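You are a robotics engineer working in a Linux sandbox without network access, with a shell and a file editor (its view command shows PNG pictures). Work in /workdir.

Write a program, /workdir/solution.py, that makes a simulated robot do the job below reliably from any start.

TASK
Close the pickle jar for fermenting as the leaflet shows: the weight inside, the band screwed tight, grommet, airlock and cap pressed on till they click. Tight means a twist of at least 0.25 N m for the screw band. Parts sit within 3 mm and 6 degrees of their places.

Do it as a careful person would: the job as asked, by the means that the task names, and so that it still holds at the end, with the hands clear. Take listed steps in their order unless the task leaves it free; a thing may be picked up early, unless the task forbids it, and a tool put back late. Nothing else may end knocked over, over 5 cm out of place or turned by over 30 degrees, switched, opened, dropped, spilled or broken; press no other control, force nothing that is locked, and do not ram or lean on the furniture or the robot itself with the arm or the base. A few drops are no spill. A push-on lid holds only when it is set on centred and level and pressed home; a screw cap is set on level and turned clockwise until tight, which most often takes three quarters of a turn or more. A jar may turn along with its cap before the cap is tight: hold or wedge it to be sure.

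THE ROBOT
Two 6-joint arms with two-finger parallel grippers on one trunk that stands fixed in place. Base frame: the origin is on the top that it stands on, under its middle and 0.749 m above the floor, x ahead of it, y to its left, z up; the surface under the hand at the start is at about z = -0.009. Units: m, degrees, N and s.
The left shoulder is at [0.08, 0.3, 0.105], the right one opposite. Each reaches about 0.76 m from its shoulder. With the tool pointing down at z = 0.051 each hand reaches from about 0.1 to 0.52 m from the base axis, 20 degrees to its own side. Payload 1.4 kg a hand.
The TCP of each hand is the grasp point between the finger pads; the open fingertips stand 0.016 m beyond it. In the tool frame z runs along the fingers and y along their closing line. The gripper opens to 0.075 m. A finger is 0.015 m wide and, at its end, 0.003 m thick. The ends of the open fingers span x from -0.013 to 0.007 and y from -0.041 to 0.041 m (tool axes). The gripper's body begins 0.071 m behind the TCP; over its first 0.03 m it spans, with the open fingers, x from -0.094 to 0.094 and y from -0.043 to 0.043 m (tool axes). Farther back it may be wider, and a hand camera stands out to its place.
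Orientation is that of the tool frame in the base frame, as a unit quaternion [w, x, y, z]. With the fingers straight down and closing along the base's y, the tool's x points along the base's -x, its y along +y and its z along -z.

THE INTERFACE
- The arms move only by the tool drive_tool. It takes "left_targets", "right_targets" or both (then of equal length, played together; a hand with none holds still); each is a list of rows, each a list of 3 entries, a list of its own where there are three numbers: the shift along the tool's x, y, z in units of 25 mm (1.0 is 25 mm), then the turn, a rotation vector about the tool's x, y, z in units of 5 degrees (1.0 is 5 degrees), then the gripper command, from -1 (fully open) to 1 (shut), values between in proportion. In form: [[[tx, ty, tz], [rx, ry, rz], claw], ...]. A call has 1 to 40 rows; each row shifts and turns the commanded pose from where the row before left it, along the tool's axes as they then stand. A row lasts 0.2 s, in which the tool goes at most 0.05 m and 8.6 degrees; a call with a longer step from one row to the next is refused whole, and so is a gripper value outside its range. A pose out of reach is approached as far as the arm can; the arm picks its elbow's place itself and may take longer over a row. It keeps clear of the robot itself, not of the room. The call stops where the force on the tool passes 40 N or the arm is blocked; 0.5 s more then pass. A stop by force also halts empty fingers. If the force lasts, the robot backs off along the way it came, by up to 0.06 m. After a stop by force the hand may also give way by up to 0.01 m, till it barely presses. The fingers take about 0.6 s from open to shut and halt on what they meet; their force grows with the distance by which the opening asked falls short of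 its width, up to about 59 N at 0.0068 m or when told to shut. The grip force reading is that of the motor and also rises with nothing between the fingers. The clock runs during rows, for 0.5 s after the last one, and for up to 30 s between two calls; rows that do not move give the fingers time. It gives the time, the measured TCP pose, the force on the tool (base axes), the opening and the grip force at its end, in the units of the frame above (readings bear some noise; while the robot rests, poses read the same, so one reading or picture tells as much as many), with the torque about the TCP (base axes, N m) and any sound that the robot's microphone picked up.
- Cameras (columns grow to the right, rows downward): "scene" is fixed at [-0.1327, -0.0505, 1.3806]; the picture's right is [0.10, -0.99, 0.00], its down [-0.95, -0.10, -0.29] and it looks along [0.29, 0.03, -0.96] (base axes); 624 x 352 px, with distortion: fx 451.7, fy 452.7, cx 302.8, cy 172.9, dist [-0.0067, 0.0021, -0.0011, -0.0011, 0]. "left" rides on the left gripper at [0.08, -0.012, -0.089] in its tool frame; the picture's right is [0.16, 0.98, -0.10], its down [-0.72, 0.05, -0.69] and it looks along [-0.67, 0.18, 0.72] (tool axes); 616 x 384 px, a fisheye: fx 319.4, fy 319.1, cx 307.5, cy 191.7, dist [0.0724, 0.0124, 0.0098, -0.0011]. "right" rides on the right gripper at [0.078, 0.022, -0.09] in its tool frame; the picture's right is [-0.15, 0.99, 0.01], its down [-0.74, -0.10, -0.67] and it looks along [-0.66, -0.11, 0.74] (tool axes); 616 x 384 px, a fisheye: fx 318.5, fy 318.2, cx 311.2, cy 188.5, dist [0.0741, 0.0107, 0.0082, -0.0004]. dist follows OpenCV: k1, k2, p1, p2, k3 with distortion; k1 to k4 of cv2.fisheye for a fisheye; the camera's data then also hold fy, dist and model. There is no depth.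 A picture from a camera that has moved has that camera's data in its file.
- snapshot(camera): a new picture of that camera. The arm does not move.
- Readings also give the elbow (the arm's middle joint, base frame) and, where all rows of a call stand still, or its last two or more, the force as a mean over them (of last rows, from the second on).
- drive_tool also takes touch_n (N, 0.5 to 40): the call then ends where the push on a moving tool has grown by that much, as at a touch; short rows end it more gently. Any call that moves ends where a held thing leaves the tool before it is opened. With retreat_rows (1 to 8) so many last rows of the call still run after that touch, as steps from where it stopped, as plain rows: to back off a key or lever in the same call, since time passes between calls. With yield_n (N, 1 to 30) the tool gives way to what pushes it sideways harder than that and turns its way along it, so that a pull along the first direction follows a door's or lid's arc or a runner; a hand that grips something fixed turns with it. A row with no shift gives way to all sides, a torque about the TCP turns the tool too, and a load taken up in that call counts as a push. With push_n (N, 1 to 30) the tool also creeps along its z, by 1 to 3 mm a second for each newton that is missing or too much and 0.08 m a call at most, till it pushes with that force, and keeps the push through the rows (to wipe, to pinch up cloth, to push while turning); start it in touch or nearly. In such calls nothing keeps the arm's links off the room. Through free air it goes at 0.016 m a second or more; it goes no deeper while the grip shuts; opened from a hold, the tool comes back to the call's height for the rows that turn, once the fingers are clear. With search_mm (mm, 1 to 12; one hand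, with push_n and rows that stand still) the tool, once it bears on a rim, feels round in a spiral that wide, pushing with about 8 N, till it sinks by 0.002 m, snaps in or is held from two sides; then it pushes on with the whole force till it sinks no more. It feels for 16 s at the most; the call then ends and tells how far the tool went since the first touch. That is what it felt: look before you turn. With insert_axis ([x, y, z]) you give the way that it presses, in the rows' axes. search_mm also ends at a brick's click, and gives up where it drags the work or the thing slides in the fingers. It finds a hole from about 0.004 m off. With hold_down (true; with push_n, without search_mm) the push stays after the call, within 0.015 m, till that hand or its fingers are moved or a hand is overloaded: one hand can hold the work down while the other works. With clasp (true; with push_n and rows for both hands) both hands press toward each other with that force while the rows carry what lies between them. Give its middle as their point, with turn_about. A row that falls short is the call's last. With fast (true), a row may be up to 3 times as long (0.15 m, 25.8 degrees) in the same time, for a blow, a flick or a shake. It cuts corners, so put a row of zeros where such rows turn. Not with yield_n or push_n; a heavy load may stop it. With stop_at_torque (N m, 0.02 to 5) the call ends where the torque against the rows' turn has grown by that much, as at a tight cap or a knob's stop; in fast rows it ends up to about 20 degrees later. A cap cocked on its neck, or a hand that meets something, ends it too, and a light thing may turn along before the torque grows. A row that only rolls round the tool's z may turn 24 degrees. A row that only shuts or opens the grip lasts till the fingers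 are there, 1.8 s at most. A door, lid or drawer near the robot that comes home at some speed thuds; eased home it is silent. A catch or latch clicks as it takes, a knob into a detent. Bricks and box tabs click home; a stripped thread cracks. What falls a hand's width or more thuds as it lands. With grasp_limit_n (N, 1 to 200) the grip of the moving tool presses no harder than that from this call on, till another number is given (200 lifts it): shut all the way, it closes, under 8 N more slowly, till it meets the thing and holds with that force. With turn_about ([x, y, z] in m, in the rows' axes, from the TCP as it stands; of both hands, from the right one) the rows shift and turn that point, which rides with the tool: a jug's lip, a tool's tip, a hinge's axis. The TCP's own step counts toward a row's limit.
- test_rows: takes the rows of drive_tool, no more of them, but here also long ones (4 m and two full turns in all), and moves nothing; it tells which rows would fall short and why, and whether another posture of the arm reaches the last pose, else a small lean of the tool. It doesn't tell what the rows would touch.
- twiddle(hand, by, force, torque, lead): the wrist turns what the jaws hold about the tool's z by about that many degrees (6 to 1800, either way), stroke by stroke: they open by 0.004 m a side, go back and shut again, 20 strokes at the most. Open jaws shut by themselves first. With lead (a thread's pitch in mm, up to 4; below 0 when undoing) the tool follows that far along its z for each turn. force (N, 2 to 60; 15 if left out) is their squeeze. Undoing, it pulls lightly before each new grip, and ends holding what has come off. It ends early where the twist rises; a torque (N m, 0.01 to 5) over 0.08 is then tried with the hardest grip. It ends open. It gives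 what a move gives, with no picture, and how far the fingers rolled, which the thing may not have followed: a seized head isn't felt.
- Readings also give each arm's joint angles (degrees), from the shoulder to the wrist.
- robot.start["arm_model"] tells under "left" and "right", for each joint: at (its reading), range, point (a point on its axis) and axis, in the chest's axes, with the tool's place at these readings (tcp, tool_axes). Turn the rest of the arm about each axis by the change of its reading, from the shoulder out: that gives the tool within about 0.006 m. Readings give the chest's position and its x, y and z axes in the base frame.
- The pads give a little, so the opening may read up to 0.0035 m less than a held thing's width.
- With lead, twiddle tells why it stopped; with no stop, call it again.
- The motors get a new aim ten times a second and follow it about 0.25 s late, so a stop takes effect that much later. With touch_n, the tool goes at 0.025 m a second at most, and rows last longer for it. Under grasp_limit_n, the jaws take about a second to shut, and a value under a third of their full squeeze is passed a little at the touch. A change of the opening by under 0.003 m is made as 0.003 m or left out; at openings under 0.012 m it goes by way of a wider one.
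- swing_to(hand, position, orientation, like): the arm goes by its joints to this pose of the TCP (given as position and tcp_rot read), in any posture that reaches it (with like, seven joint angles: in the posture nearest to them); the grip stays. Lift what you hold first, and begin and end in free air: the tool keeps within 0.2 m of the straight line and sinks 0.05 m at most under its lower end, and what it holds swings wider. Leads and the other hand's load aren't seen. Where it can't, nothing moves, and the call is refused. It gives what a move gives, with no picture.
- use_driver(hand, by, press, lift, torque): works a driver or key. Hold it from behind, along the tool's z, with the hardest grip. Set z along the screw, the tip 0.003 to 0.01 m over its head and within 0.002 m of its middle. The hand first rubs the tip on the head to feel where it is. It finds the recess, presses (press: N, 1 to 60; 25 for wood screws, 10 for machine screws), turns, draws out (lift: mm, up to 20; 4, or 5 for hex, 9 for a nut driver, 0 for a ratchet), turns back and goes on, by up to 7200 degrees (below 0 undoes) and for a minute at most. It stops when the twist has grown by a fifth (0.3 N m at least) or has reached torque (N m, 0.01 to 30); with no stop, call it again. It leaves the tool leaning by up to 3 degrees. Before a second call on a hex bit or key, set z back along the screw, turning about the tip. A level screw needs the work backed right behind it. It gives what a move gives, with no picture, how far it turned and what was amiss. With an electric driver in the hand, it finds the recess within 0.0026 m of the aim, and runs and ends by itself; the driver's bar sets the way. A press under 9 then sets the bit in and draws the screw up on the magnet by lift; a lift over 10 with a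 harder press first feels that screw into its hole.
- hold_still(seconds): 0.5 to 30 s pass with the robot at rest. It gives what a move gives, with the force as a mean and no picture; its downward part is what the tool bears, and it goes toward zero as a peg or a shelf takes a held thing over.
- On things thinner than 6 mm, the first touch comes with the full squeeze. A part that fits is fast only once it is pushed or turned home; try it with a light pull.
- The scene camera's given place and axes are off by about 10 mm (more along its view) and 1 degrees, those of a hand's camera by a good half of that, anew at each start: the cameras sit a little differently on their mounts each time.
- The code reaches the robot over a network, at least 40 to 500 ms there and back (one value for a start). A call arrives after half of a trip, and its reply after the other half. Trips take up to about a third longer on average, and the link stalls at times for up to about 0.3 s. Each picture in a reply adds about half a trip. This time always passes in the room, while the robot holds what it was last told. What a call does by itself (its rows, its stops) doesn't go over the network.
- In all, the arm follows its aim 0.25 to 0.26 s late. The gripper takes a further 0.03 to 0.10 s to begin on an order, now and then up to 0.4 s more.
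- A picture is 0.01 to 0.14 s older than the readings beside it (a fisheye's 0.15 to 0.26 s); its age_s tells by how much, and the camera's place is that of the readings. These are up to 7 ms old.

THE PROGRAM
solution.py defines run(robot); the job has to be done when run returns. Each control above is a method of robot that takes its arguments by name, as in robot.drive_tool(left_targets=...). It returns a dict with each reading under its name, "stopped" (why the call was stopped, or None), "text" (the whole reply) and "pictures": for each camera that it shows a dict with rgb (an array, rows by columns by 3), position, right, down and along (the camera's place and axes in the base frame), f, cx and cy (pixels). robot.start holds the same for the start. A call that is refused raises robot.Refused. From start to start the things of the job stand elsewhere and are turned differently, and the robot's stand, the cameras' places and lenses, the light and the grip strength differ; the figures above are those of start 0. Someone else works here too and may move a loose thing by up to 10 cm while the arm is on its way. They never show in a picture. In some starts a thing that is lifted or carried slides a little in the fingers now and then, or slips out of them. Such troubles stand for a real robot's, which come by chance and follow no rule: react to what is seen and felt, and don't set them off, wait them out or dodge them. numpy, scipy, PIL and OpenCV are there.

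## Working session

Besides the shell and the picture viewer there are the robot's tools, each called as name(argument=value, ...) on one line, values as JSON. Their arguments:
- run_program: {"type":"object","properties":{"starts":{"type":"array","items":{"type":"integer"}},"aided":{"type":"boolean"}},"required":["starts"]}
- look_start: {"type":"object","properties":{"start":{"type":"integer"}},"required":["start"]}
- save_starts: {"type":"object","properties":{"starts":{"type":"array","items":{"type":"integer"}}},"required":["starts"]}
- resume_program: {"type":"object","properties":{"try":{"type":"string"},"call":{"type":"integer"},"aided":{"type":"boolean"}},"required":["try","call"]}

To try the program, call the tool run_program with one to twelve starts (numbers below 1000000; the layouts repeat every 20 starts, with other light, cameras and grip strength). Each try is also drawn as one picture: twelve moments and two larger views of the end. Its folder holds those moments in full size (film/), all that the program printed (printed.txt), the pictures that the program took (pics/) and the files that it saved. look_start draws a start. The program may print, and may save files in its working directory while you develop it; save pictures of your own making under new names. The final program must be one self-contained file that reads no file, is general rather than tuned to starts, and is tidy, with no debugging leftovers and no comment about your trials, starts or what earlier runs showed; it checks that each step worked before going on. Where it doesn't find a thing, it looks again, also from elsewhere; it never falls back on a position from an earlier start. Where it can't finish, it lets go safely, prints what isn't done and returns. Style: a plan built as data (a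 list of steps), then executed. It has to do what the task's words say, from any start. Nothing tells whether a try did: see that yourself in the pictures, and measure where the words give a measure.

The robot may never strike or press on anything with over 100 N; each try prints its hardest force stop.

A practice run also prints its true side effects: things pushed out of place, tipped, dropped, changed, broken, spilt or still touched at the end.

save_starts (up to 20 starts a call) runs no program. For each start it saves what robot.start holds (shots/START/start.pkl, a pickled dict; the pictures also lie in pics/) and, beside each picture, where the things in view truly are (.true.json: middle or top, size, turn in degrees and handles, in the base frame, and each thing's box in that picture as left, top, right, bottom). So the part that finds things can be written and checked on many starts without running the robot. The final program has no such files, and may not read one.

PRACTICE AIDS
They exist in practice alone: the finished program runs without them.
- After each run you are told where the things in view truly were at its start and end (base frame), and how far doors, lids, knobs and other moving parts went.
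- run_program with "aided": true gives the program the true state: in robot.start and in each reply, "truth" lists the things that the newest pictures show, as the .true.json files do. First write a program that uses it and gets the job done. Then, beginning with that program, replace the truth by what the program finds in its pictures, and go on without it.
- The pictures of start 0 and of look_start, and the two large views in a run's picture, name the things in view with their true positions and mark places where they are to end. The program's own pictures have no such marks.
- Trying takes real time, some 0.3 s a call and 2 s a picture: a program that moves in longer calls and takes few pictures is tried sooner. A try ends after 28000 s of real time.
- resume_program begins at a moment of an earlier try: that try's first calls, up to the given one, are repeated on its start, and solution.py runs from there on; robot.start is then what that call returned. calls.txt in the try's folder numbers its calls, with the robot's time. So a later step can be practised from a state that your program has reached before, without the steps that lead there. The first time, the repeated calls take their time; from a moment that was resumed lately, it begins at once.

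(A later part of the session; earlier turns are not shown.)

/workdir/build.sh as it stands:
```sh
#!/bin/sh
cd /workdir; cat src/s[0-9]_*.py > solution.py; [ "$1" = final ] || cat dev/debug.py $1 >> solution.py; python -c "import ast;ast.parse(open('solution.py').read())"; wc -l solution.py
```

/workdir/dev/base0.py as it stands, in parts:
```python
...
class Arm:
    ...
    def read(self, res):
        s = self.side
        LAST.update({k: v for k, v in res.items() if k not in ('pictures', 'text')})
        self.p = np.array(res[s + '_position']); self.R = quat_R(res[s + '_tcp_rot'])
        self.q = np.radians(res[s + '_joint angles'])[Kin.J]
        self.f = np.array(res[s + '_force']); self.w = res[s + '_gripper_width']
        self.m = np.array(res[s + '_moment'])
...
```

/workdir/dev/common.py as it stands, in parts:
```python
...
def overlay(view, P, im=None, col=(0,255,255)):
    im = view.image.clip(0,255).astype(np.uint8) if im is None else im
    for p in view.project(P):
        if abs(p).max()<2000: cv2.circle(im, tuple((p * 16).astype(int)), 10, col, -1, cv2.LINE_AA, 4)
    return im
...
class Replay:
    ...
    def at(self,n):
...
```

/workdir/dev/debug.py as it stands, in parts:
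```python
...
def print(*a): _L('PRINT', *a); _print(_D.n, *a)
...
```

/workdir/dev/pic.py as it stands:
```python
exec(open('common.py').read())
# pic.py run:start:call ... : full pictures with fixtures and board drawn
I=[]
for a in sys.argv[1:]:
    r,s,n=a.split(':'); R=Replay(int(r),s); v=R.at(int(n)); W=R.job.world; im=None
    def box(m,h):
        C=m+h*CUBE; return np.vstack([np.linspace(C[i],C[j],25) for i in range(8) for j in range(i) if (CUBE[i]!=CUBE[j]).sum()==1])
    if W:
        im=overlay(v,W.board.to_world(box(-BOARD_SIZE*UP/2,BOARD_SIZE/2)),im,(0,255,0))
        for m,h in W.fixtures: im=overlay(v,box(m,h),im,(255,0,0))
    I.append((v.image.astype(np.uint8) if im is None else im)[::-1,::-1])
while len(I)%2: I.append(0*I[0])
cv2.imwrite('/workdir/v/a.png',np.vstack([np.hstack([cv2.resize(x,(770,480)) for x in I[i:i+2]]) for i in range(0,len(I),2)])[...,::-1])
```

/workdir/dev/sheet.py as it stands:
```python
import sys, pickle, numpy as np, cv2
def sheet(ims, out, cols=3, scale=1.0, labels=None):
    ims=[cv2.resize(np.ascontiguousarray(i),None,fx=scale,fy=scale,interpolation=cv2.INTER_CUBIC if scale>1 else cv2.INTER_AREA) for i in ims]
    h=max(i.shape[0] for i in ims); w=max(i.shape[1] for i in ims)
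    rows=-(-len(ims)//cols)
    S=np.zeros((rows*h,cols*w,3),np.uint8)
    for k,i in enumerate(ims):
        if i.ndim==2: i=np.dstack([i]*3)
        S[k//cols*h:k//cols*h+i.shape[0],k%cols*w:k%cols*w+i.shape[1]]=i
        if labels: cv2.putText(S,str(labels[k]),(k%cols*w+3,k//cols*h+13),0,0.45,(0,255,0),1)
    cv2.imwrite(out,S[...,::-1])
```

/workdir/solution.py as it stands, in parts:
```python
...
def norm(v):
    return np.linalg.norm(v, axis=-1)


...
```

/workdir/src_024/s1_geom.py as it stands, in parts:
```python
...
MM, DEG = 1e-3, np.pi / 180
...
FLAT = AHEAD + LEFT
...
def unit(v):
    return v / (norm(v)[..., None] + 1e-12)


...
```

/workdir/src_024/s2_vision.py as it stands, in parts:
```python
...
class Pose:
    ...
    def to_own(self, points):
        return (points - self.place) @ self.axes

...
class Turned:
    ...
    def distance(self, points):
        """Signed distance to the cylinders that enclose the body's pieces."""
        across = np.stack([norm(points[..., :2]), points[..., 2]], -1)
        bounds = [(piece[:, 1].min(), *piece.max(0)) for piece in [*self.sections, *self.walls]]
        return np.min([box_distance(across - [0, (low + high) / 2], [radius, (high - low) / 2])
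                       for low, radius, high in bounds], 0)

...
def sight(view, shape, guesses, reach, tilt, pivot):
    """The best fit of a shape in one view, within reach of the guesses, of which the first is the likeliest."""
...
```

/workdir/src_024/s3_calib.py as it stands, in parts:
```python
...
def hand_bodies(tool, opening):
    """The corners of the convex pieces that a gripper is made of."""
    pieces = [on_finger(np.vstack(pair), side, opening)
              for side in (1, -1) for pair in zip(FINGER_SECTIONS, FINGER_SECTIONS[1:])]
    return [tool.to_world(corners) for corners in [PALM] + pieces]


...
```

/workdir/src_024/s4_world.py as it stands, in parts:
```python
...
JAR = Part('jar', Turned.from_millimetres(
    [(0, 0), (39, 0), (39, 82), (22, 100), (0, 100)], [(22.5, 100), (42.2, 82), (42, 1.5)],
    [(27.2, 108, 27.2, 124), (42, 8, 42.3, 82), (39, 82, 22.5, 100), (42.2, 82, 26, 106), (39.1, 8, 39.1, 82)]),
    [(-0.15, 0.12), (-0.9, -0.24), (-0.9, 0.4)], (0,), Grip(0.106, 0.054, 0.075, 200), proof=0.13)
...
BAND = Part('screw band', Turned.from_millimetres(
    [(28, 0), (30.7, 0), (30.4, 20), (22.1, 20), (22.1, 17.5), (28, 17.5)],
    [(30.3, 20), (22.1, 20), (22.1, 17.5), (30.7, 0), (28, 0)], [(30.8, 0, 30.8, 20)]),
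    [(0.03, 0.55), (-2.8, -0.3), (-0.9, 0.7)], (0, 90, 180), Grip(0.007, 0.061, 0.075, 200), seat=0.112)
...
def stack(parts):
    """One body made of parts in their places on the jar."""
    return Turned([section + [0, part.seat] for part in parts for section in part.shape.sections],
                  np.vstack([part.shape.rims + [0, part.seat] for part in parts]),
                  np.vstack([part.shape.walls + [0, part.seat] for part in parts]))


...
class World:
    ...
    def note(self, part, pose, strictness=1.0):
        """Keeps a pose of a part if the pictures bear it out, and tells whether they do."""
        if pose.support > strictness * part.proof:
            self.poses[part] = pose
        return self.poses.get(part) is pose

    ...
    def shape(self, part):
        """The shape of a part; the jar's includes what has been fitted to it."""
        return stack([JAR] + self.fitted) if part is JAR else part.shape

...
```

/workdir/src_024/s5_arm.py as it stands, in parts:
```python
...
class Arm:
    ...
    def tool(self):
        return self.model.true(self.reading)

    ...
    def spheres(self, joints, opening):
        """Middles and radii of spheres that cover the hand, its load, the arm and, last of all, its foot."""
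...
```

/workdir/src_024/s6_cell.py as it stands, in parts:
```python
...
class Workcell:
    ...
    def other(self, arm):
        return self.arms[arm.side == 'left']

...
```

```bash
cd /workdir/dev && python pic.py 24:95:437 24:95:451 24:80:312 24:95:471; python - <<'E'
import pickle
L=pickle.load(open('/workdir/runs/024_start95/looks.pkl','rb'))
for l in L:
    if l['n'] in (437,451,471): print({k:(v['centre'],v['tilt'],v['yaw']) for k,v in l['truth'].items() if k in('airlock float','pickle jar','pickling board')}, {k:(v[0]*1e3).round() for k,v in l['world']['poses'].items()})
E
```

```text
{'pickle jar': ([0.272, 0.029, 0.07], 0, 40.0), 'airlock float': ([0.21, -0.032, 0.023], 0, -149.0), 'pickling board': ([0.334, -0.054, 0.009], 0, -98.0)} {'airlock cap': array([ 305., -313.,   -7.]), 'airlock float': array([214., -30.,   6.]), 'jar': array([275.,  31.,   7.])}
{'pickle jar': ([0.272, 0.029, 0.07], 0, 40.0), 'airlock float': ([0.21, -0.032, 0.023], 0, -149.0), 'pickling board': ([0.334, -0.054, 0.009], 0, -98.0)} {'airlock cap': array([ 305., -313.,   -7.]), 'jar': array([275.,  31.,   7.]), 'airlock float': array([214., -29.,   7.])}
{'pickle jar': ([0.272, 0.029, 0.07], 0, 40.0), 'airlock float': ([0.21, -0.023, 0.023], 0, -124.0), 'pickling board': ([0.334, -0.054, 0.009], 0, -98.0)} {'airlock cap': array([ 305., -313.,   -7.]), 'jar': array([275.,  31.,   7.]), 'airlock float': array([213., -37.,  12.])}
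```

View /workdir/v/a.png

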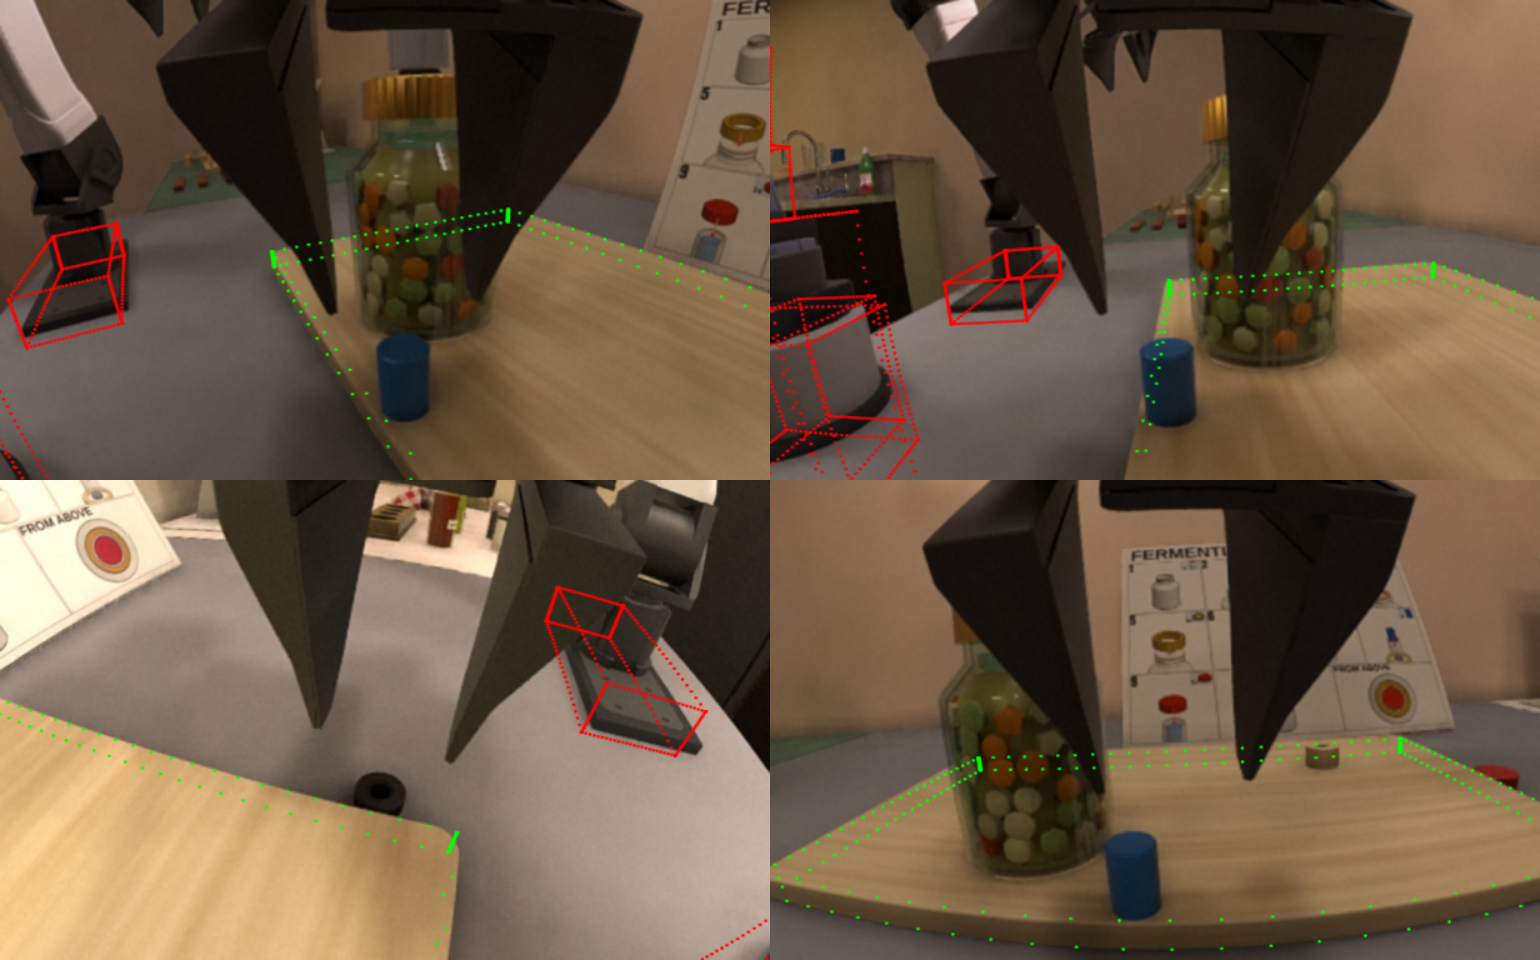

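```bash
cd /workdir/dev && cat common.py; cat > t19.py <<'E'
exec(open('common.py').read())
r,s,*ns=sys.argv[1].split(':'); R=Replay(int(r),s); J=R.job
for n in map(int,ns):
    L=[l for l in R.looks if l['n']<=n][-1]; R.at(L); W=J.world
    res=R.rec[n][2]
    for a in J.arms: a.note(res)
    a=[a for a in J.arms if f'{a.side}_targets' in R.rec[n][1]][0]
    M,Rr=a.spheres(a.joints,a.width)
    for p,pose in W.poses.items():
        d=W.shape(p).distance(pose.to_own(M))-Rr; k=d.argsort()[:2]
        if d.min()<.03: print(n,p.name,[(int(i),round(d[i]*1e3,1),(a.tool.to_own(M[i])*1e3).round().tolist(),round(Rr[i]*1e3),(pose.to_own(M[i])*1e3).round().tolist()) for i in k])
    print(a.force,a.moment,'tool axes F',a.tool.axes.T@a.force,'M',a.tool.axes.T@a.moment)
E
python t19.py 24:95:440:441:447:448:473:474:475; grep -n "FINGER_SECTIONS" -A6 ../src/s3_calib.py | head -40
```

```text
import pickle,json,glob,sys,os,time
os.environ['OMP_NUM_THREADS']=os.environ['OPENBLAS_NUM_THREADS']='1'
for _f in sorted(glob.glob('/workdir/src/s[0-9]_*.py')): exec(compile(open(_f).read(),_f,'exec'))
from sheet import sheet
cv2.setNumThreads(1)
np.set_printoptions(linewidth=220,suppress=True,precision=2)
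NAMES={'pickle jar':'jar','glass weight':'weight','sealing ring':'ring','vented lid':'lid','airlock float':'float','screw band':'band','grommet':'grommet','airlock':'airlock','airlock cap':'cap','pickling board':'board','pickling leaflet':'leaflet'}
def rd(r,h): return Pose(np.array(r[h+'_position']),Rotation.from_quat(np.roll(r[h+'_tcp_rot'],-1)).as_matrix())
def survey_log(s): return pickle.load(open(glob.glob(f'/workdir/runs/01[01]_start{s}/log.pkl')[0],'rb'))
def crop(view, P, size=310, marks=True, pad=24):
    U = view.project(P); u = (U.max(0) + U.min(0)) / 2; k = size / (np.ptp(U, axis=0).max() + pad)
    M = np.array([[-k, 0, size / 2 + k * u[0]], [0, -k, size / 2 + k * u[1]]])
    im = cv2.warpAffine(view.image, M, (size, size), flags=cv2.INTER_CUBIC)
    im = (255 * (im / max(np.percentile(im, 99.5),1)).clip(0, 1) ** 0.7).astype(np.uint8)
    if marks:
        for p,c in zip(U @ M[:, :2].T + M[:, 2],sample(view.clear,U)): cv2.circle(im, tuple((p * 16).astype(int)), 8, (0, 0, 255) if c>.5 else (255,0,255), -1, cv2.LINE_AA, 4)
    return im
def overlay(view, P, im=None, col=(0,255,255)):
    im = view.image.clip(0,255).astype(np.uint8) if im is None else im
    for p in view.project(P):
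        if abs(p).max()<2000: cv2.circle(im, tuple((p * 16).astype(int)), 10, col, -1, cv2.LINE_AA, 4)
    return im
def pmap(f,xs):
    import multiprocessing as mp
    with mp.get_context('fork').Pool(2) as p: return p.map(f,xs,1)
def load_survey(s):
    L=survey_log(s); st=L[0]; M={}
    for i,h in enumerate(('left','right')):
        K=Linkage(st['arm_model'][h],np.array(st['chest position']))
        M[h]=ArmModel(K,rd(st,h),View(st['pictures'][h]),st[h+'_gripper_width'])
    M['scene']=FixedCamera()
    V=[View(L[3]['pictures']['scene'],M['scene'])]
    for e in L[4:]:
        h=e['cam']; V.append(M[h].view(e['pictures'][h],e['read'][h+'_gripper_width']))
    for e in L[1:3]:
        h=e['cam']; V.append(M[h].view(e['pictures'][h],e['read'][h+'_gripper_width']))
    for v,e in zip(V,L[3:]):
        v.arms=[x for h in('left','right') for x in M[h].bodies(M[h].linkage.joints(rd(e['read'],h).place,rd(e['read'],h).axes),e['read'][h+'_gripper_width'])[:2 if e['cam']==h else None]]
    T={}
    for e in L: T.update({NAMES[t['name']]:t for t in e['truth'] if t['name'] in NAMES})
    return M,V,T
def foot(t): return np.r_[t['centre'][:2],t['foot_top_z'][0]]
def calibrated(s):
    M,V,T=load_survey(s); E,b=pickle.load(open('/workdir/dev/cal.pkl','rb'))[s]; b=Pose(*b)
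    for h in M: M[h].errors=E[h]
    for v in V: v.place()
    tb=T['board']; G=b.carrying(Pose(np.zeros(3),np.eye(3)).seen_from(Pose(foot(tb)+.015*UP,about(UP,tb['yaw']*DEG))))
    return M,V,T,b,G
def run_views(path,s):
    M,V,T,b,G=calibrated(s); out=[]
    for e in pickle.load(open(f'/workdir/runs/{path}_start{s}/log.pkl','rb')):
        T=dict(T); T.update({NAMES[t['name']]:t for t in e.get('truth',[]) if t['name'] in NAMES})
        h=e.get('cam')
        if h in('left','right') and e['read']:
            v=M[h].view(e['pictures'][h],e['read'][h+'_gripper_width']); v.tag=e['tag']; v.T=T; v.side=h; v.w=e['read'][h+'_gripper_width']; out.append(v)
    return M,out,b,G
class Fake:
    class Refused(Exception): pass
BY={p.name:p for p in PARTS}; BY['pickle jar']=JAR
def _p(x): return x and Pose(*x)
def rundir(run,s): return f'/workdir/runs/{run:03d}_start{s}'
class Replay:
    def __init__(self,run,s=None):
        self.dir=rundir(run,s) if s is not None else run; self.rec=pickle.load(open(self.dir+'/rec.pkl','rb')); self.looks=pickle.load(open(self.dir+'/looks.pkl','rb'))
        self.files=sorted((f for f in glob.glob(self.dir+'/pics/*.png') if not f.split('/')[-1].startswith('000_')),key=lambda f:int(f.split('/')[-1].split('_')[0]))
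        r=Fake(); r.start=self.rec[0][2]
        for c,p in r.start['pictures'].items(): p['rgb']=cv2.imread(f'{self.dir}/pics/000_{c}.png')[...,::-1]
        self.job=Job(r); self.name=self.dir.split('/')[-1].replace('_start',':')
    def at(self,n):
        L=n if isinstance(n,dict) else next(l for l in self.looks if l['n']==n); J=self.job
        for a in J.arms:
            d=L['arms'][a.side]; a.reading=_p(d['reading']); a.width=a.opening=d['width']; a.load=BY.get(d['load']); a.hold=_p(d['hold']); a.model.errors=d['errors']; a.model.cast=d['cast']
        J.scene_camera.errors,J.scene_camera.cast=L['scene']
        w=L['world']
        if w:
            W=J.world=World.__new__(World); W.board=_p(w['board']); W.fixtures=[(a.model.stand.to_world(a.model.linkage.base), FOOT_PLATE) for a in J.arms]+list(MAST); W.leaflet=_p(w['leaflet']); W.table=W.board.place[2]-BOARD_SIZE[2]; W.poses={BY[k]:_p(v) for k,v in w['poses'].items()}; W.fitted=[BY[k] for k in w['fitted']]
        pic=dict(self.rec[L['n']][2]['pictures'][L['side']]); f=self.files[L['pic']-1]; assert L['side'] in f; pic['rgb']=cv2.imread(f)[...,::-1]
        arm={a.side:a for a in J.arms}.get(L['side'])
        v=arm.model.view(pic,arm.width) if arm else View(pic,J.scene_camera)
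        v.arms=[b for e in J.arms for b in e.model.bodies(e.joints,e.width)[:2 if e is arm else None]]
        v.arm=arm; v.T={NAMES.get(k,k):t for k,t in L['truth'].items()}; v.L=L
        return v
def rundirs(*runs): return [d for r in runs for d in sorted(glob.glob(f'/workdir/runs/{r:03d}_start*')) if os.path.exists(d+'/looks.pkl')]
440 airlock float [(38, np.float64(10.0), [5.0, 22.0, 15.0], 2, [-20.0, 9.0, 30.0]), (37, np.float64(10.1), [-1.0, 22.0, 15.0], 2, [-18.0, 13.0, 32.0])]
440 jar [(87, np.float64(14.3), [-52.0, -32.0, -51.0], 12, [-25.0, -63.0, 112.0]), (81, np.float64(16.1), [-53.0, -33.0, -55.0], 12, [-25.0, -64.0, 116.0])]
[-2.25 -3.58 -0.51] [ 0.19 -0.11 -0.08] tool axes F [ 3.97  0.18 -1.53] M [ 0.04 -0.22  0.07]
441 airlock float [(38, np.float64(9.4), [5.0, 22.0, 14.0], 2, [-18.0, 12.0, 29.0]), (37, np.float64(10.2), [-1.0, 22.0, 15.0], 2, [-16.0, 16.0, 31.0])]
441 jar [(87, np.float64(12.2), [-52.0, -32.0, -50.0], 12, [-23.0, -62.0, 111.0]), (81, np.float64(14.1), [-53.0, -33.0, -55.0], 12, [-23.0, -63.0, 115.0])]
[-2.56 -3.86  6.97] [ 0.59 -0.4  -0.09] tool axes F [ 0.7   0.26 -8.34] M [ 0.09 -0.71  0.06]
447 jar [(84, np.float64(13.5), [-52.0, 32.0, -51.0], 12, [-62.0, -25.0, 112.0]), (78, np.float64(15.4), [-53.0, 33.0, -55.0], 12, [-63.0, -25.0, 116.0])]
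447 airlock float [(38, np.float64(9.1), [4.0, 22.0, 15.0], 2, [-12.0, 17.0, 28.0]), (37, np.float64(9.1), [-1.0, 22.0, 15.0], 2, [-8.0, 19.0, 31.0])]
[-1.39 -1.14 -0.19] [-0.02 -0.01 -0.04] tool axes F [ 1.66 -0.29 -0.66] M [0.04 0.   0.02]
448 jar [(84, np.float64(11.8), [-52.0, 32.0, -51.0], 12, [-62.0, -23.0, 110.0]), (78, np.float64(13.4), [-53.0, 33.0, -55.0], 12, [-63.0, -23.0, 114.0])]
448 airlock float [(41, np.float64(8.5), [5.0, -22.0, 14.0], 2, [10.0, -18.0, 26.0]), (35, np.float64(8.9), [4.0, -22.0, 8.0], 2, [8.0, -20.0, 32.0])]
[-3.27 -3.03  6.  ] [ 0.43 -0.44  0.02] tool axes F [ 0.99 -0.96 -7.35] M [-0.14 -0.6   0.05]
473 jar [(84, np.float64(6.7), [-52.0, 33.0, -50.0], 12, [-57.0, -19.0, 111.0]), (42, np.float64(7.9), [-46.0, 31.0, -41.0], 10, [-56.0, -21.0, 99.0])]
473 airlock float [(41, np.float64(-6.0), [4.0, -22.0, 14.0], 2, [1.0, -6.0, 20.0]), (35, np.float64(-5.2), [4.0, -23.0, 8.0], 2, [-3.0, -6.0, 26.0])]
[-1.31 -0.53  2.08] [ 0.17 -0.16  0.  ] tool axes F [-0.26 -0.53 -2.44] M [-0.13 -0.16  0.11]
474 jar [(84, np.float64(5.5), [-52.0, 33.0, -51.0], 12, [-56.0, -18.0, 110.0]), (42, np.float64(6.5), [-46.0, 31.0, -41.0], 10, [-55.0, -20.0, 99.0])]
474 airlock float [(35, np.float64(-7.0), [4.0, -23.0, 8.0], 2, [-1.0, -5.0, 25.0]), (41, np.float64(-6.3), [5.0, -22.0, 14.0], 2, [3.0, -5.0, 19.0])]
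[-3.96  0.68  5.97] [ 0.38 -0.59  0.17] tool axes F [-0.69  0.73 -7.13] M [-0.4  -0.59  0.1 ]
475 jar [(84, np.float64(5.7), [-52.0, 33.0, -50.0], 12, [-57.0, -18.0, 109.0]), (42, np.float64(7.0), [-46.0, 31.0, -41.0], 10, [-56.0, -20.0, 97.0])]
475 airlock float [(35, np.float64(-7.9), [4.0, -23.0, 8.0], 2, [-2.0, -4.0, 23.0]), (41, np.float64(-7.7), [4.0, -22.0, 14.0], 2, [2.0, -4.0, 17.0])]
[-2.65  0.11  7.91] [ 0.43 -0.61  0.12] tool axes F [-2.95  0.22 -7.8 ] M [-0.41 -0.61  0.17]
113:              for side in (1, -1) for pair in zip(FINGER_SECTIONS, FINGER_SECTIONS[1:])]
114-    return [tool.to_world(corners) for corners in [PALM] + pieces]
115-
116-
117-def spot_board(views):
118-    """A rough pose of the board: the rectangle of its size that is warmer in colour than what is round it."""
119-    chart, warmth, found = Chart(5 * MM), 0, []
```

```bash
cd /workdir && sed -n 1,116p src/s3_calib.py; grep -n "FINGER_SECTIONS =\|PALM =" -B2 -A5 src/s[12]*.py
```

```text
# ---------------------------------------------------------------- calibration

BOARD_SIZE = np.array([0.480, 0.280, 0.015])
WORK_AREA = np.array([[-0.16, -0.56], [0.72, 0.56]])
CUBE = grid([-1, 1], [-1, 1], [-1, 1])
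PALM = grid([-0.090, 0.020], [-0.094, 0.094], [-0.100, -0.066])


class Chart:
    """A regular grid over the table top; its maps are indexed by x, then y."""

    def __init__(self, cell, area=WORK_AREA):
        self.cell = cell
        xs, ys = (np.arange(low, high, cell) for low, high in area.T)
        self.points = grid(xs, ys, [0]).reshape(len(xs), len(ys), 3).astype(np.float32)

    def offsets(self, reach):
        steps = spread(reach, self.cell)
        return grid(steps, steps, [0]).reshape(len(steps), len(steps), 3)

    def peaks(self, scores, count, apart):
        scores, points = scores.ravel().copy(), self.points.reshape(-1, 3)
        for _ in range(count):
            best = scores.argmax()
            yield points[best].astype(float), float(scores[best])
            scores[norm(points - points[best]) < apart] = -np.inf


def filtered(values, kernel):
    return cv2.filter2D(values.astype(np.float32), -1, kernel.astype(np.float32), borderType=cv2.BORDER_CONSTANT)


class FixedCamera:
    """The scene camera, with the errors of its given place and axes."""
    SPREAD = np.repeat([12 * MM, DEG], 3)

    def __init__(self):
        self.errors, self.cast = np.zeros(6), np.zeros(3)

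    def camera(self, given):
        return Pose(given.place + self.errors[:3], turn(self.errors[3:]) @ given.axes)


class ArmModel:
    """Links an arm's readings to its true pose.

    The errors are six joint offsets, a tilt and a shift of the base, and a turn of the hand's camera.
    """
    SPREAD = np.r_[np.radians([0.4, 1.0, 0.5, 2.5, 1.8, 1.8, 0.3, 1.3]), 9 * MM, 3 * MM, 3 * MM, [0.4 * DEG] * 3]

    def __init__(self, linkage, tool, view, opening):
        self.linkage = linkage
        self.tool_from_camera = tool.seen_from(view.given)
        self.mount = camera_mount(view, tool, opening)
        self.errors, self.cast = np.zeros(len(self.SPREAD)), np.zeros(3)

    @property
    def stand(self):
        tilt = turn(np.r_[self.errors[6:8], 0])
        return Pose(self.linkage.base - tilt @ self.linkage.base + self.errors[8:11], tilt)

    @property
    def limits(self):
        """The least and the greatest readings of the joints at which their true angles are in range too."""
        return np.clip(self.linkage.limits.T - self.errors[:6], *self.linkage.limits.T)

    def slack(self, joints):
        """How far the nearest joint is from its limit."""
        low, high = self.limits
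        return np.minimum(joints - low, high - joints).min(-1)

    def pose(self, joints):
        """The true tool pose for joint angles as they are read."""
        return self.stand.carrying(Pose(*self.linkage.pose(joints + self.errors[:6])))

    def joints(self, pose):
        """The joint angles that are read at a true tool pose."""
        local = pose.seen_from(self.stand)
        return self.linkage.joints(local.place, local.axes) - self.errors[:6]

    def true(self, reading):
        return self.pose(self.linkage.joints(reading.place, reading.axes))

    def camera_on(self, tool):
        return tool.carrying(Pose(np.zeros(3), turn(self.errors[11:]))).carrying(self.mount)

    def camera(self, given):
        return self.camera_on(self.true(given.carrying(self.tool_from_camera)))

    def skeleton(self, joints):
        """Places of foot, shoulder, elbow, the bend of the forearm, wrist pitch joint and wrist centre."""
        shoulder, elbow, *wrist = self.linkage.skeleton(joints + self.errors[:6])
        bend = elbow + 0.055 * np.cross(unit(wrist[0] - elbow), heading(joints[..., 0] + np.pi / 2))
        return self.stand.to_world(np.stack([self.linkage.base + 0 * elbow, shoulder, elbow, bend, *wrist], -2))

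    def bodies(self, joints, opening):
        """The corners of convex pieces that cover the arm."""
        tool, chain = self.pose(joints), self.skeleton(joints)
        links = [np.vstack([a + 0.04 * CUBE, b + 0.04 * CUBE]) for a, b in zip(chain, chain[1:])]
        stalk = np.vstack([chain[-1] + 0.01 * CUBE, tool.to_world(self.mount.place + 0.02 * CUBE)])
        return links + [stalk] + hand_bodies(tool, opening)

    def view(self, picture, opening):
        """A hand camera's picture, placed, with the hand itself masked."""
        view = View(picture, self)
        return view.without(*hand_bodies(self.true(view.given.carrying(self.tool_from_camera)), opening))


def hand_bodies(tool, opening):
    """The corners of the convex pieces that a gripper is made of."""
    pieces = [on_finger(np.vstack(pair), side, opening)
              for side in (1, -1) for pair in zip(FINGER_SECTIONS, FINGER_SECTIONS[1:])]
    return [tool.to_world(corners) for corners in [PALM] + pieces]


src/s2_vision.py-355-FINGER_OUTLINE = np.array([(-49.0, 2.17, -32.0), (-7.36, -0.09, 15.26), (5.84, 0.59, 17.3),
src/s2_vision.py-356-                           (5.4, 3.17, 14.9), (5.62, 7.64, -11.28), (5.73, 22.98, -48.3)]) * MM
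src/s2_vision.py:357:FINGER_SECTIONS = np.array([[(x, y, z) for x in (front, back) for y in (0, thick)] for z, front, back, thick in (
src/s2_vision.py-358-    (16, -7.5, 6, 3), (-11, -31, 7, 7.7), (-49, -64, 9, 24), (-66, -70, 13, 28))]) * MM
src/s2_vision.py-359-
src/s2_vision.py-360-
src/s2_vision.py-361-def on_finger(points, side, opening):
src/s2_vision.py-362-    return points * [1, side, 1] + side * opening / 2 * LEFT
```

```bash
cd /workdir/dev && cat > t20.py <<'E'
exec(open('common.py').read())
R=Replay(24,95); J=R.job
for n in (441,448,458,461,462,474,475):
    L=[l for l in R.looks if l['n']<=n][-1]; v=R.at(L); W=J.world
    jar=W.poses[JAR]; sh=stack([JAR,BAND]); seen=sight(v,sh,[jar],.012,.3*DEG,.12)
    for a in J.arms: a.note(R.rec[n][2])
    a=J.arms[1]; d=unit((a.tool.place-jar.place)*FLAT)
    print(n,(seen.at(.12)-jar.at(.12))*1e3,round(seen.support,2),[(a.tool.to_own(jar.at(h*MM)+r*MM*d)*1e3).round().tolist() for r,h in((42,82),(31,132),(16,184))])
I=[]
for L in R.looks:
    if L['caller']=='sight_gap' and len(I)<4 and L['n']>330:
        v=R.at(L); a=J.other(v.arm); im=None
        for B in hand_bodies(a.tool,a.width):
            P=np.vstack([np.linspace(B[i],B[j],12) for i in range(8) for j in range(i) if bin(i^j).count('1')==1]); im=overlay(v,P,im)
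        I.append(im[::-1,::-1])
cv2.imwrite('/workdir/v/a.png',np.vstack([np.hstack([cv2.resize(x,(770,480)) for x in I[i:i+2]]) for i in range(0,len(I),2)])[...,::-1])
E
python t20.py
```

```text
441 [1.95 3.56 0.94] 0.31 [[-59.0, -12.0, -13.0], [-93.0, -14.0, -52.0], [-130.0, -18.0, -90.0]]
448 [2.11 1.7  2.31] 0.32 [[-60.0, 11.0, -15.0], [-93.0, 14.0, -54.0], [-130.0, 17.0, -93.0]]
458 [0.66 2.4  1.9 ] 0.46 [[-61.0, -34.0, -15.0], [-97.0, -41.0, -51.0], [-138.0, -50.0, -85.0]]
461 [0.66 2.4  1.9 ] 0.46 [[-66.0, -33.0, -25.0], [-103.0, -40.0, -60.0], [-143.0, -49.0, -96.0]]
462 [0.66 2.4  1.9 ] 0.46 [[-67.0, -33.0, -27.0], [-103.0, -39.0, -63.0], [-143.0, -49.0, -98.0]]
474 [2.26 1.9  2.93] 0.4 [[-52.0, 25.0, -14.0], [-91.0, 32.0, -47.0], [-132.0, 42.0, -80.0]]
475 [2.26 1.9  2.93] 0.4 [[-53.0, 25.0, -15.0], [-92.0, 32.0, -48.0], [-134.0, 42.0, -81.0]]
```

View /workdir/v/a.png

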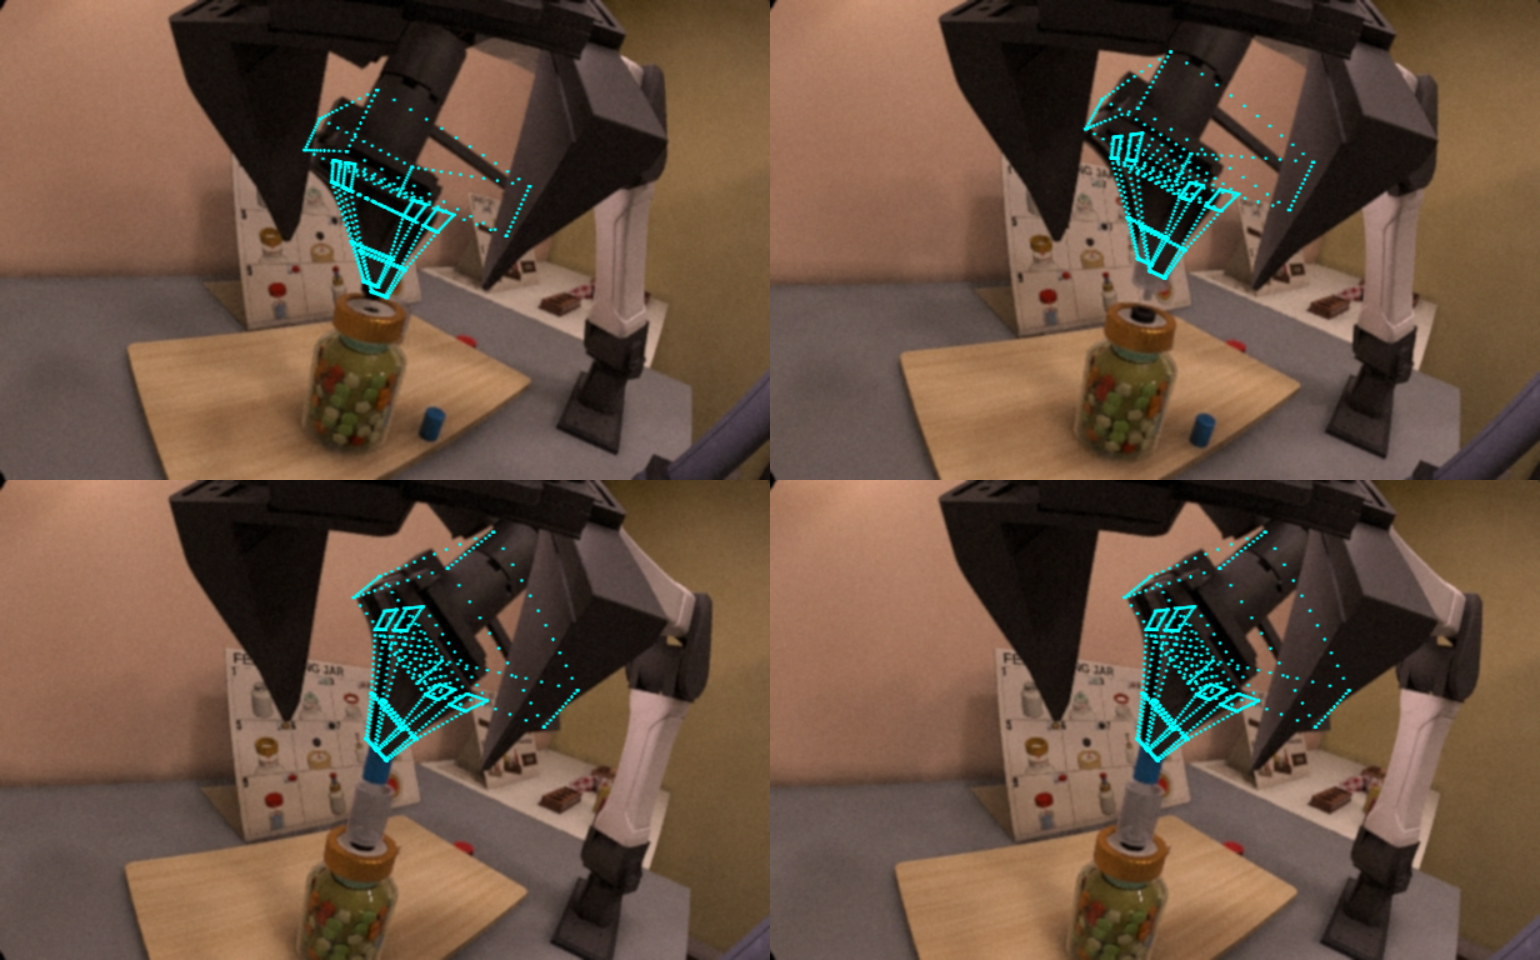

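```bash
cd /workdir && ls -d runs/023* && tail -20 runs/023*/solution.py | cut -c1-200; sed -n 440,443p runs/024_start95/calls.txt | cut -c1-200
```

```text
runs/023_start53
import numpy as np, pickle
def run(robot):
    rng=np.random.default_rng(0); out=[]
    st={k:v for k,v in robot.start.items() if k!='pictures'}
    for i in range(500):
        t=rng.uniform(-1,1,3)*[.07,.07,.04]+[0,0,.025]; r=rng.uniform(-1,1,3)*[20,20,70]
        try: res=robot.test_rows(right_targets=[[(t/.025).tolist(),(r/5).tolist(),-1.0]])
        except robot.Refused as e: res={'text':'REFUSED '+str(e)}
        out.append((t,r,{k:v for k,v in res.items() if k!='pictures'}))
        if i<3: print(res)
    pickle.dump((st,out),open('probe.pkl','wb'))
440 766.4 s drive_tool
441 767.7 s drive_tool
442 769.5 s drive_tool
443 772.6 s drive_tool
```

```bash
cd /workdir && python - <<'E'
import pickle
rec=pickle.load(open('runs/024_start95/rec.pkl','rb'))
r=rec[492][2]; print(rec[441][2]['left_position'])
open('solution.py','w').write(f'''
import numpy as np, pickle
from scipy.spatial.transform import Rotation
def run(robot):
    robot.swing_to(hand='left',position={r['left_position']},orientation={r['left_tcp_rot']})
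    robot.snapshot(camera='left'); robot.snapshot(camera='right')
    R=Rotation.from_quat(np.roll(robot.start['right_tcp_rot'],-1)).as_matrix()
    f=R[:,2]*[1,1,0]; f/=np.linalg.norm(f); up=np.array([0,0,1.]); p0=np.array(robot.start['right_position'])
    def go(d):
        n=int(np.linalg.norm(d)/.005)+1
        return robot.drive_tool(right_targets=[[(R.T@d/.025/n).tolist(),[0,0,0],-.12]]*n+[[[0,0,0],[0,0,0],-.12]]*2)
    x=z=0
    for tx in (0,-3,-6,-9,4,8,14):
        go((8+max(0,tx)*2-z)*1e-3*up); z=8+max(0,tx)*2; go((tx-x)*1e-3*f); x=tx
        while z>-16:
            r=go(-.002*up); z-=2; d=np.array(r['right_position'])-p0
            if r['right_force'][2]>6: break
        print(tx,z,round(d@f*1e3,1),round(d[2]*1e3,1),r['right_force'],r['right_moment'])
    robot.snapshot(camera='left')
''')
E
```

```text
[0.2154, 0.4524, 0.2708]Traceback (most recent call last):
  File "<stdin>", line 8, in <module>
KeyError: 'left_position'
```

resume_program(try="024_start95", call=441, aided=true)

```text
start 95: the program crashed; ended at 768 s after 0 calls; force stops 0; side effects: pickle band is still touched; picture: runs/025_start95/film.png
truly, at the start (base frame, m): pickle jar middle [0.268, -0.153, 0.07], turned 24.0 degrees; glass weight middle [0.268, 0.187, 0.019], turned 37.0 degrees; sealing ring middle [0.409, 0.017, 0.012], turned -36.0 degrees; vented lid middle [0.383, 0.253, -0.003], turned -25.0 degrees; airlock float middle [0.21, -0.032, 0.023], turned -149.0 degrees; screw band middle [0.422, 0.099, 0.018], turned 69.0 degrees; grommet middle [0.359, -0.094, 0.015], turned 12.0 degrees; airlock middle [0.366, -0.18, 0.041], turned -98.0 degrees; airlock cap middle [0.3, -0.313, -0.001], turned -1.0 degrees; pickling leaflet middle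 [0.584, -0.229, 0.126], turned -95.0 degrees; pickling board middle [0.334, -0.054, 0.009], turned -98.0 degrees
truly, at the end (base frame, m): pickle jar middle [0.272, 0.03, 0.07], turned 40.0 degrees; glass weight middle [0.272, 0.029, 0.118], turned -14.0 degrees; sealing ring middle [0.273, 0.03, 0.131], turned -116.0 degrees; vented lid middle [0.272, 0.03, 0.134], turned -77.0 degrees; airlock float middle [0.21, -0.032, 0.023], turned -149.0 degrees; screw band middle [0.273, 0.03, 0.131], turned -146.0 degrees; airlock middle [0.273, 0.031, 0.163], turned -63.0 degrees; airlock cap middle [0.3, -0.313, -0.001], turned -1.0 degrees; pickling board middle [0.334, -0.054, 0.009], turned -98.0 degrees; pickling leaflet middle [0.584, -0.229, 0.126], turned -95.0 degrees; rack upright middle [0.401, 0.766, 0.065], turned -98.0 degrees; end cap middle [0.327, 0.776, 0.004], turned -98.0 degrees
Traceback (most recent call last):
KeyError: 'run'
```

```bash
cd /workdir && python - <<'E'
import pickle
rec=pickle.load(open('runs/024_start95/rec.pkl','rb'))
r=rec[490][2]; print(r['left_position'])
s=f'''
import numpy as np, pickle
from scipy.spatial.transform import Rotation
def run(robot):
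    robot.swing_to(hand='left',position={r['left_position']},orientation={r['left_tcp_rot']})
    robot.snapshot(camera='left'); robot.snapshot(camera='right')
    R=Rotation.from_quat(np.roll(robot.start['right_tcp_rot'],-1)).as_matrix()
    f=R[:,2]*[1,1,0]; f/=np.linalg.norm(f); up=np.array([0,0,1.]); p0=np.array(robot.start['right_position'])
    def go(d):
        n=int(np.linalg.norm(d)/.005)+1
        return robot.drive_tool(right_targets=[[(R.T@d/.025/n).tolist(),[0,0,0],-.12]]*n+[[[0,0,0],[0,0,0],-.12]]*2)
    x=z=0
    for tx in (0,-3,-6,-9,4,8,14):
        go((8+max(0,tx)*2-z)*1e-3*up); z=8+max(0,tx)*2; go((tx-x)*1e-3*f); x=tx
        while z>-16:
            r=go(-.002*up); z-=2; d=np.array(r['right_position'])-p0
            if r['right_force'][2]>6: break
        print(tx,z,round(d@f*1e3,1),round(d[2]*1e3,1),r['right_force'],r['right_moment'])
    robot.snapshot(camera='left')
'''
open('solution.py','w').write(s)
E
python -c "import ast;ast.parse(open('/workdir/solution.py').read())" && wc -l solution.py
```

```text
[0.1871, 0.1559, 0.2742]
19 solution.py
```

resume_program(try="024_start95", call=441, aided=true)

```text
start 95: the program ran to its end; ended at 862 s after 78 calls; force stops 0; side effects: pickle band is still touched; picture: runs/026_start95/film.png
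truly, at the start (base frame, m): pickle jar middle [0.268, -0.153, 0.07], turned 24.0 degrees; glass weight middle [0.268, 0.187, 0.019], turned 37.0 degrees; sealing ring middle [0.409, 0.017, 0.012], turned -36.0 degrees; vented lid middle [0.383, 0.253, -0.003], turned -25.0 degrees; airlock float middle [0.21, -0.032, 0.023], turned -149.0 degrees; screw band middle [0.422, 0.099, 0.018], turned 69.0 degrees; grommet middle [0.359, -0.094, 0.015], turned 12.0 degrees; airlock middle [0.366, -0.18, 0.041], turned -98.0 degrees; airlock cap middle [0.3, -0.313, -0.001], turned -1.0 degrees; pickling leaflet middle [0.584, -0.229, 0.126], turned -95.0 degrees; pickling board middle [0.334, -0.054, 0.009], turned -98.0 degrees
truly, at the end (base frame, m): pickle jar middle [0.273, 0.029, 0.07], turned 42.0 degrees; glass weight middle [0.273, 0.028, 0.117], turned -13.0 degrees; vented lid middle [0.273, 0.029, 0.133], turned -76.0 degrees; airlock float middle [0.21, -0.032, 0.023], turned -149.0 degrees; screw band middle [0.273, 0.029, 0.131], turned -145.0 degrees; grommet middle [0.273, 0.029, 0.139], turned 39.0 degrees; airlock middle [0.273, 0.029, 0.163], turned -61.0 degrees; airlock cap middle [0.3, -0.313, -0.001], turned -1.0 degrees; pickling board middle [0.334, -0.054, 0.009], turned -98.0 degrees; pickling leaflet middle [0.584, -0.229, 0.126], turned -95.0 degrees
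0 2 -0.7 0.9 [-2.9, -1.9, 6.3] [0.52, -0.39, -0.11]
-3 -16 -5.9 -19.8 [-0.5, -0.7, 1.9] [-0.02, -0.02, -0.02]
-6 -16 -8.2 -20.6 [-0.3, -0.1, 1.6] [-0.08, 0.02, -0.02]
-9 -16 -11.9 -21.6 [0.5, -0.5, 1.6] [-0.04, 0.04, 0.01]
4 6 4.4 2.9 [-1.1, -2.0, 8.2] [0.6, -0.55, -0.11]
8 10 9.0 6.6 [-2.1, -3.7, 9.1] [0.64, -0.61, -0.11]
14 18 12.4 12.4 [-1.4, -3.0, 8.5] [0.56, -0.53, -0.12]
```

```bash
cd /workdir && ./build.sh && ls runs/026_start95/pics && python - <<'E'
import cv2,glob,numpy as np
F=[f for f in sorted(glob.glob('/workdir/runs/026_start95/pics/*.png')) if '/000_' not in f]
I=[cv2.resize((255*(cv2.imread(f)[::-1,::-1]/255.)**.6).astype(np.uint8),(924,576),interpolation=cv2.INTER_CUBIC) for f in F[:2]]
cv2.imwrite('/workdir/v/a.png',np.hstack(I))
E
```

```text
2220 solution.py
488_left.json
488_left.png
489_right.json
489_right.png
566_left.json
566_left.png
```

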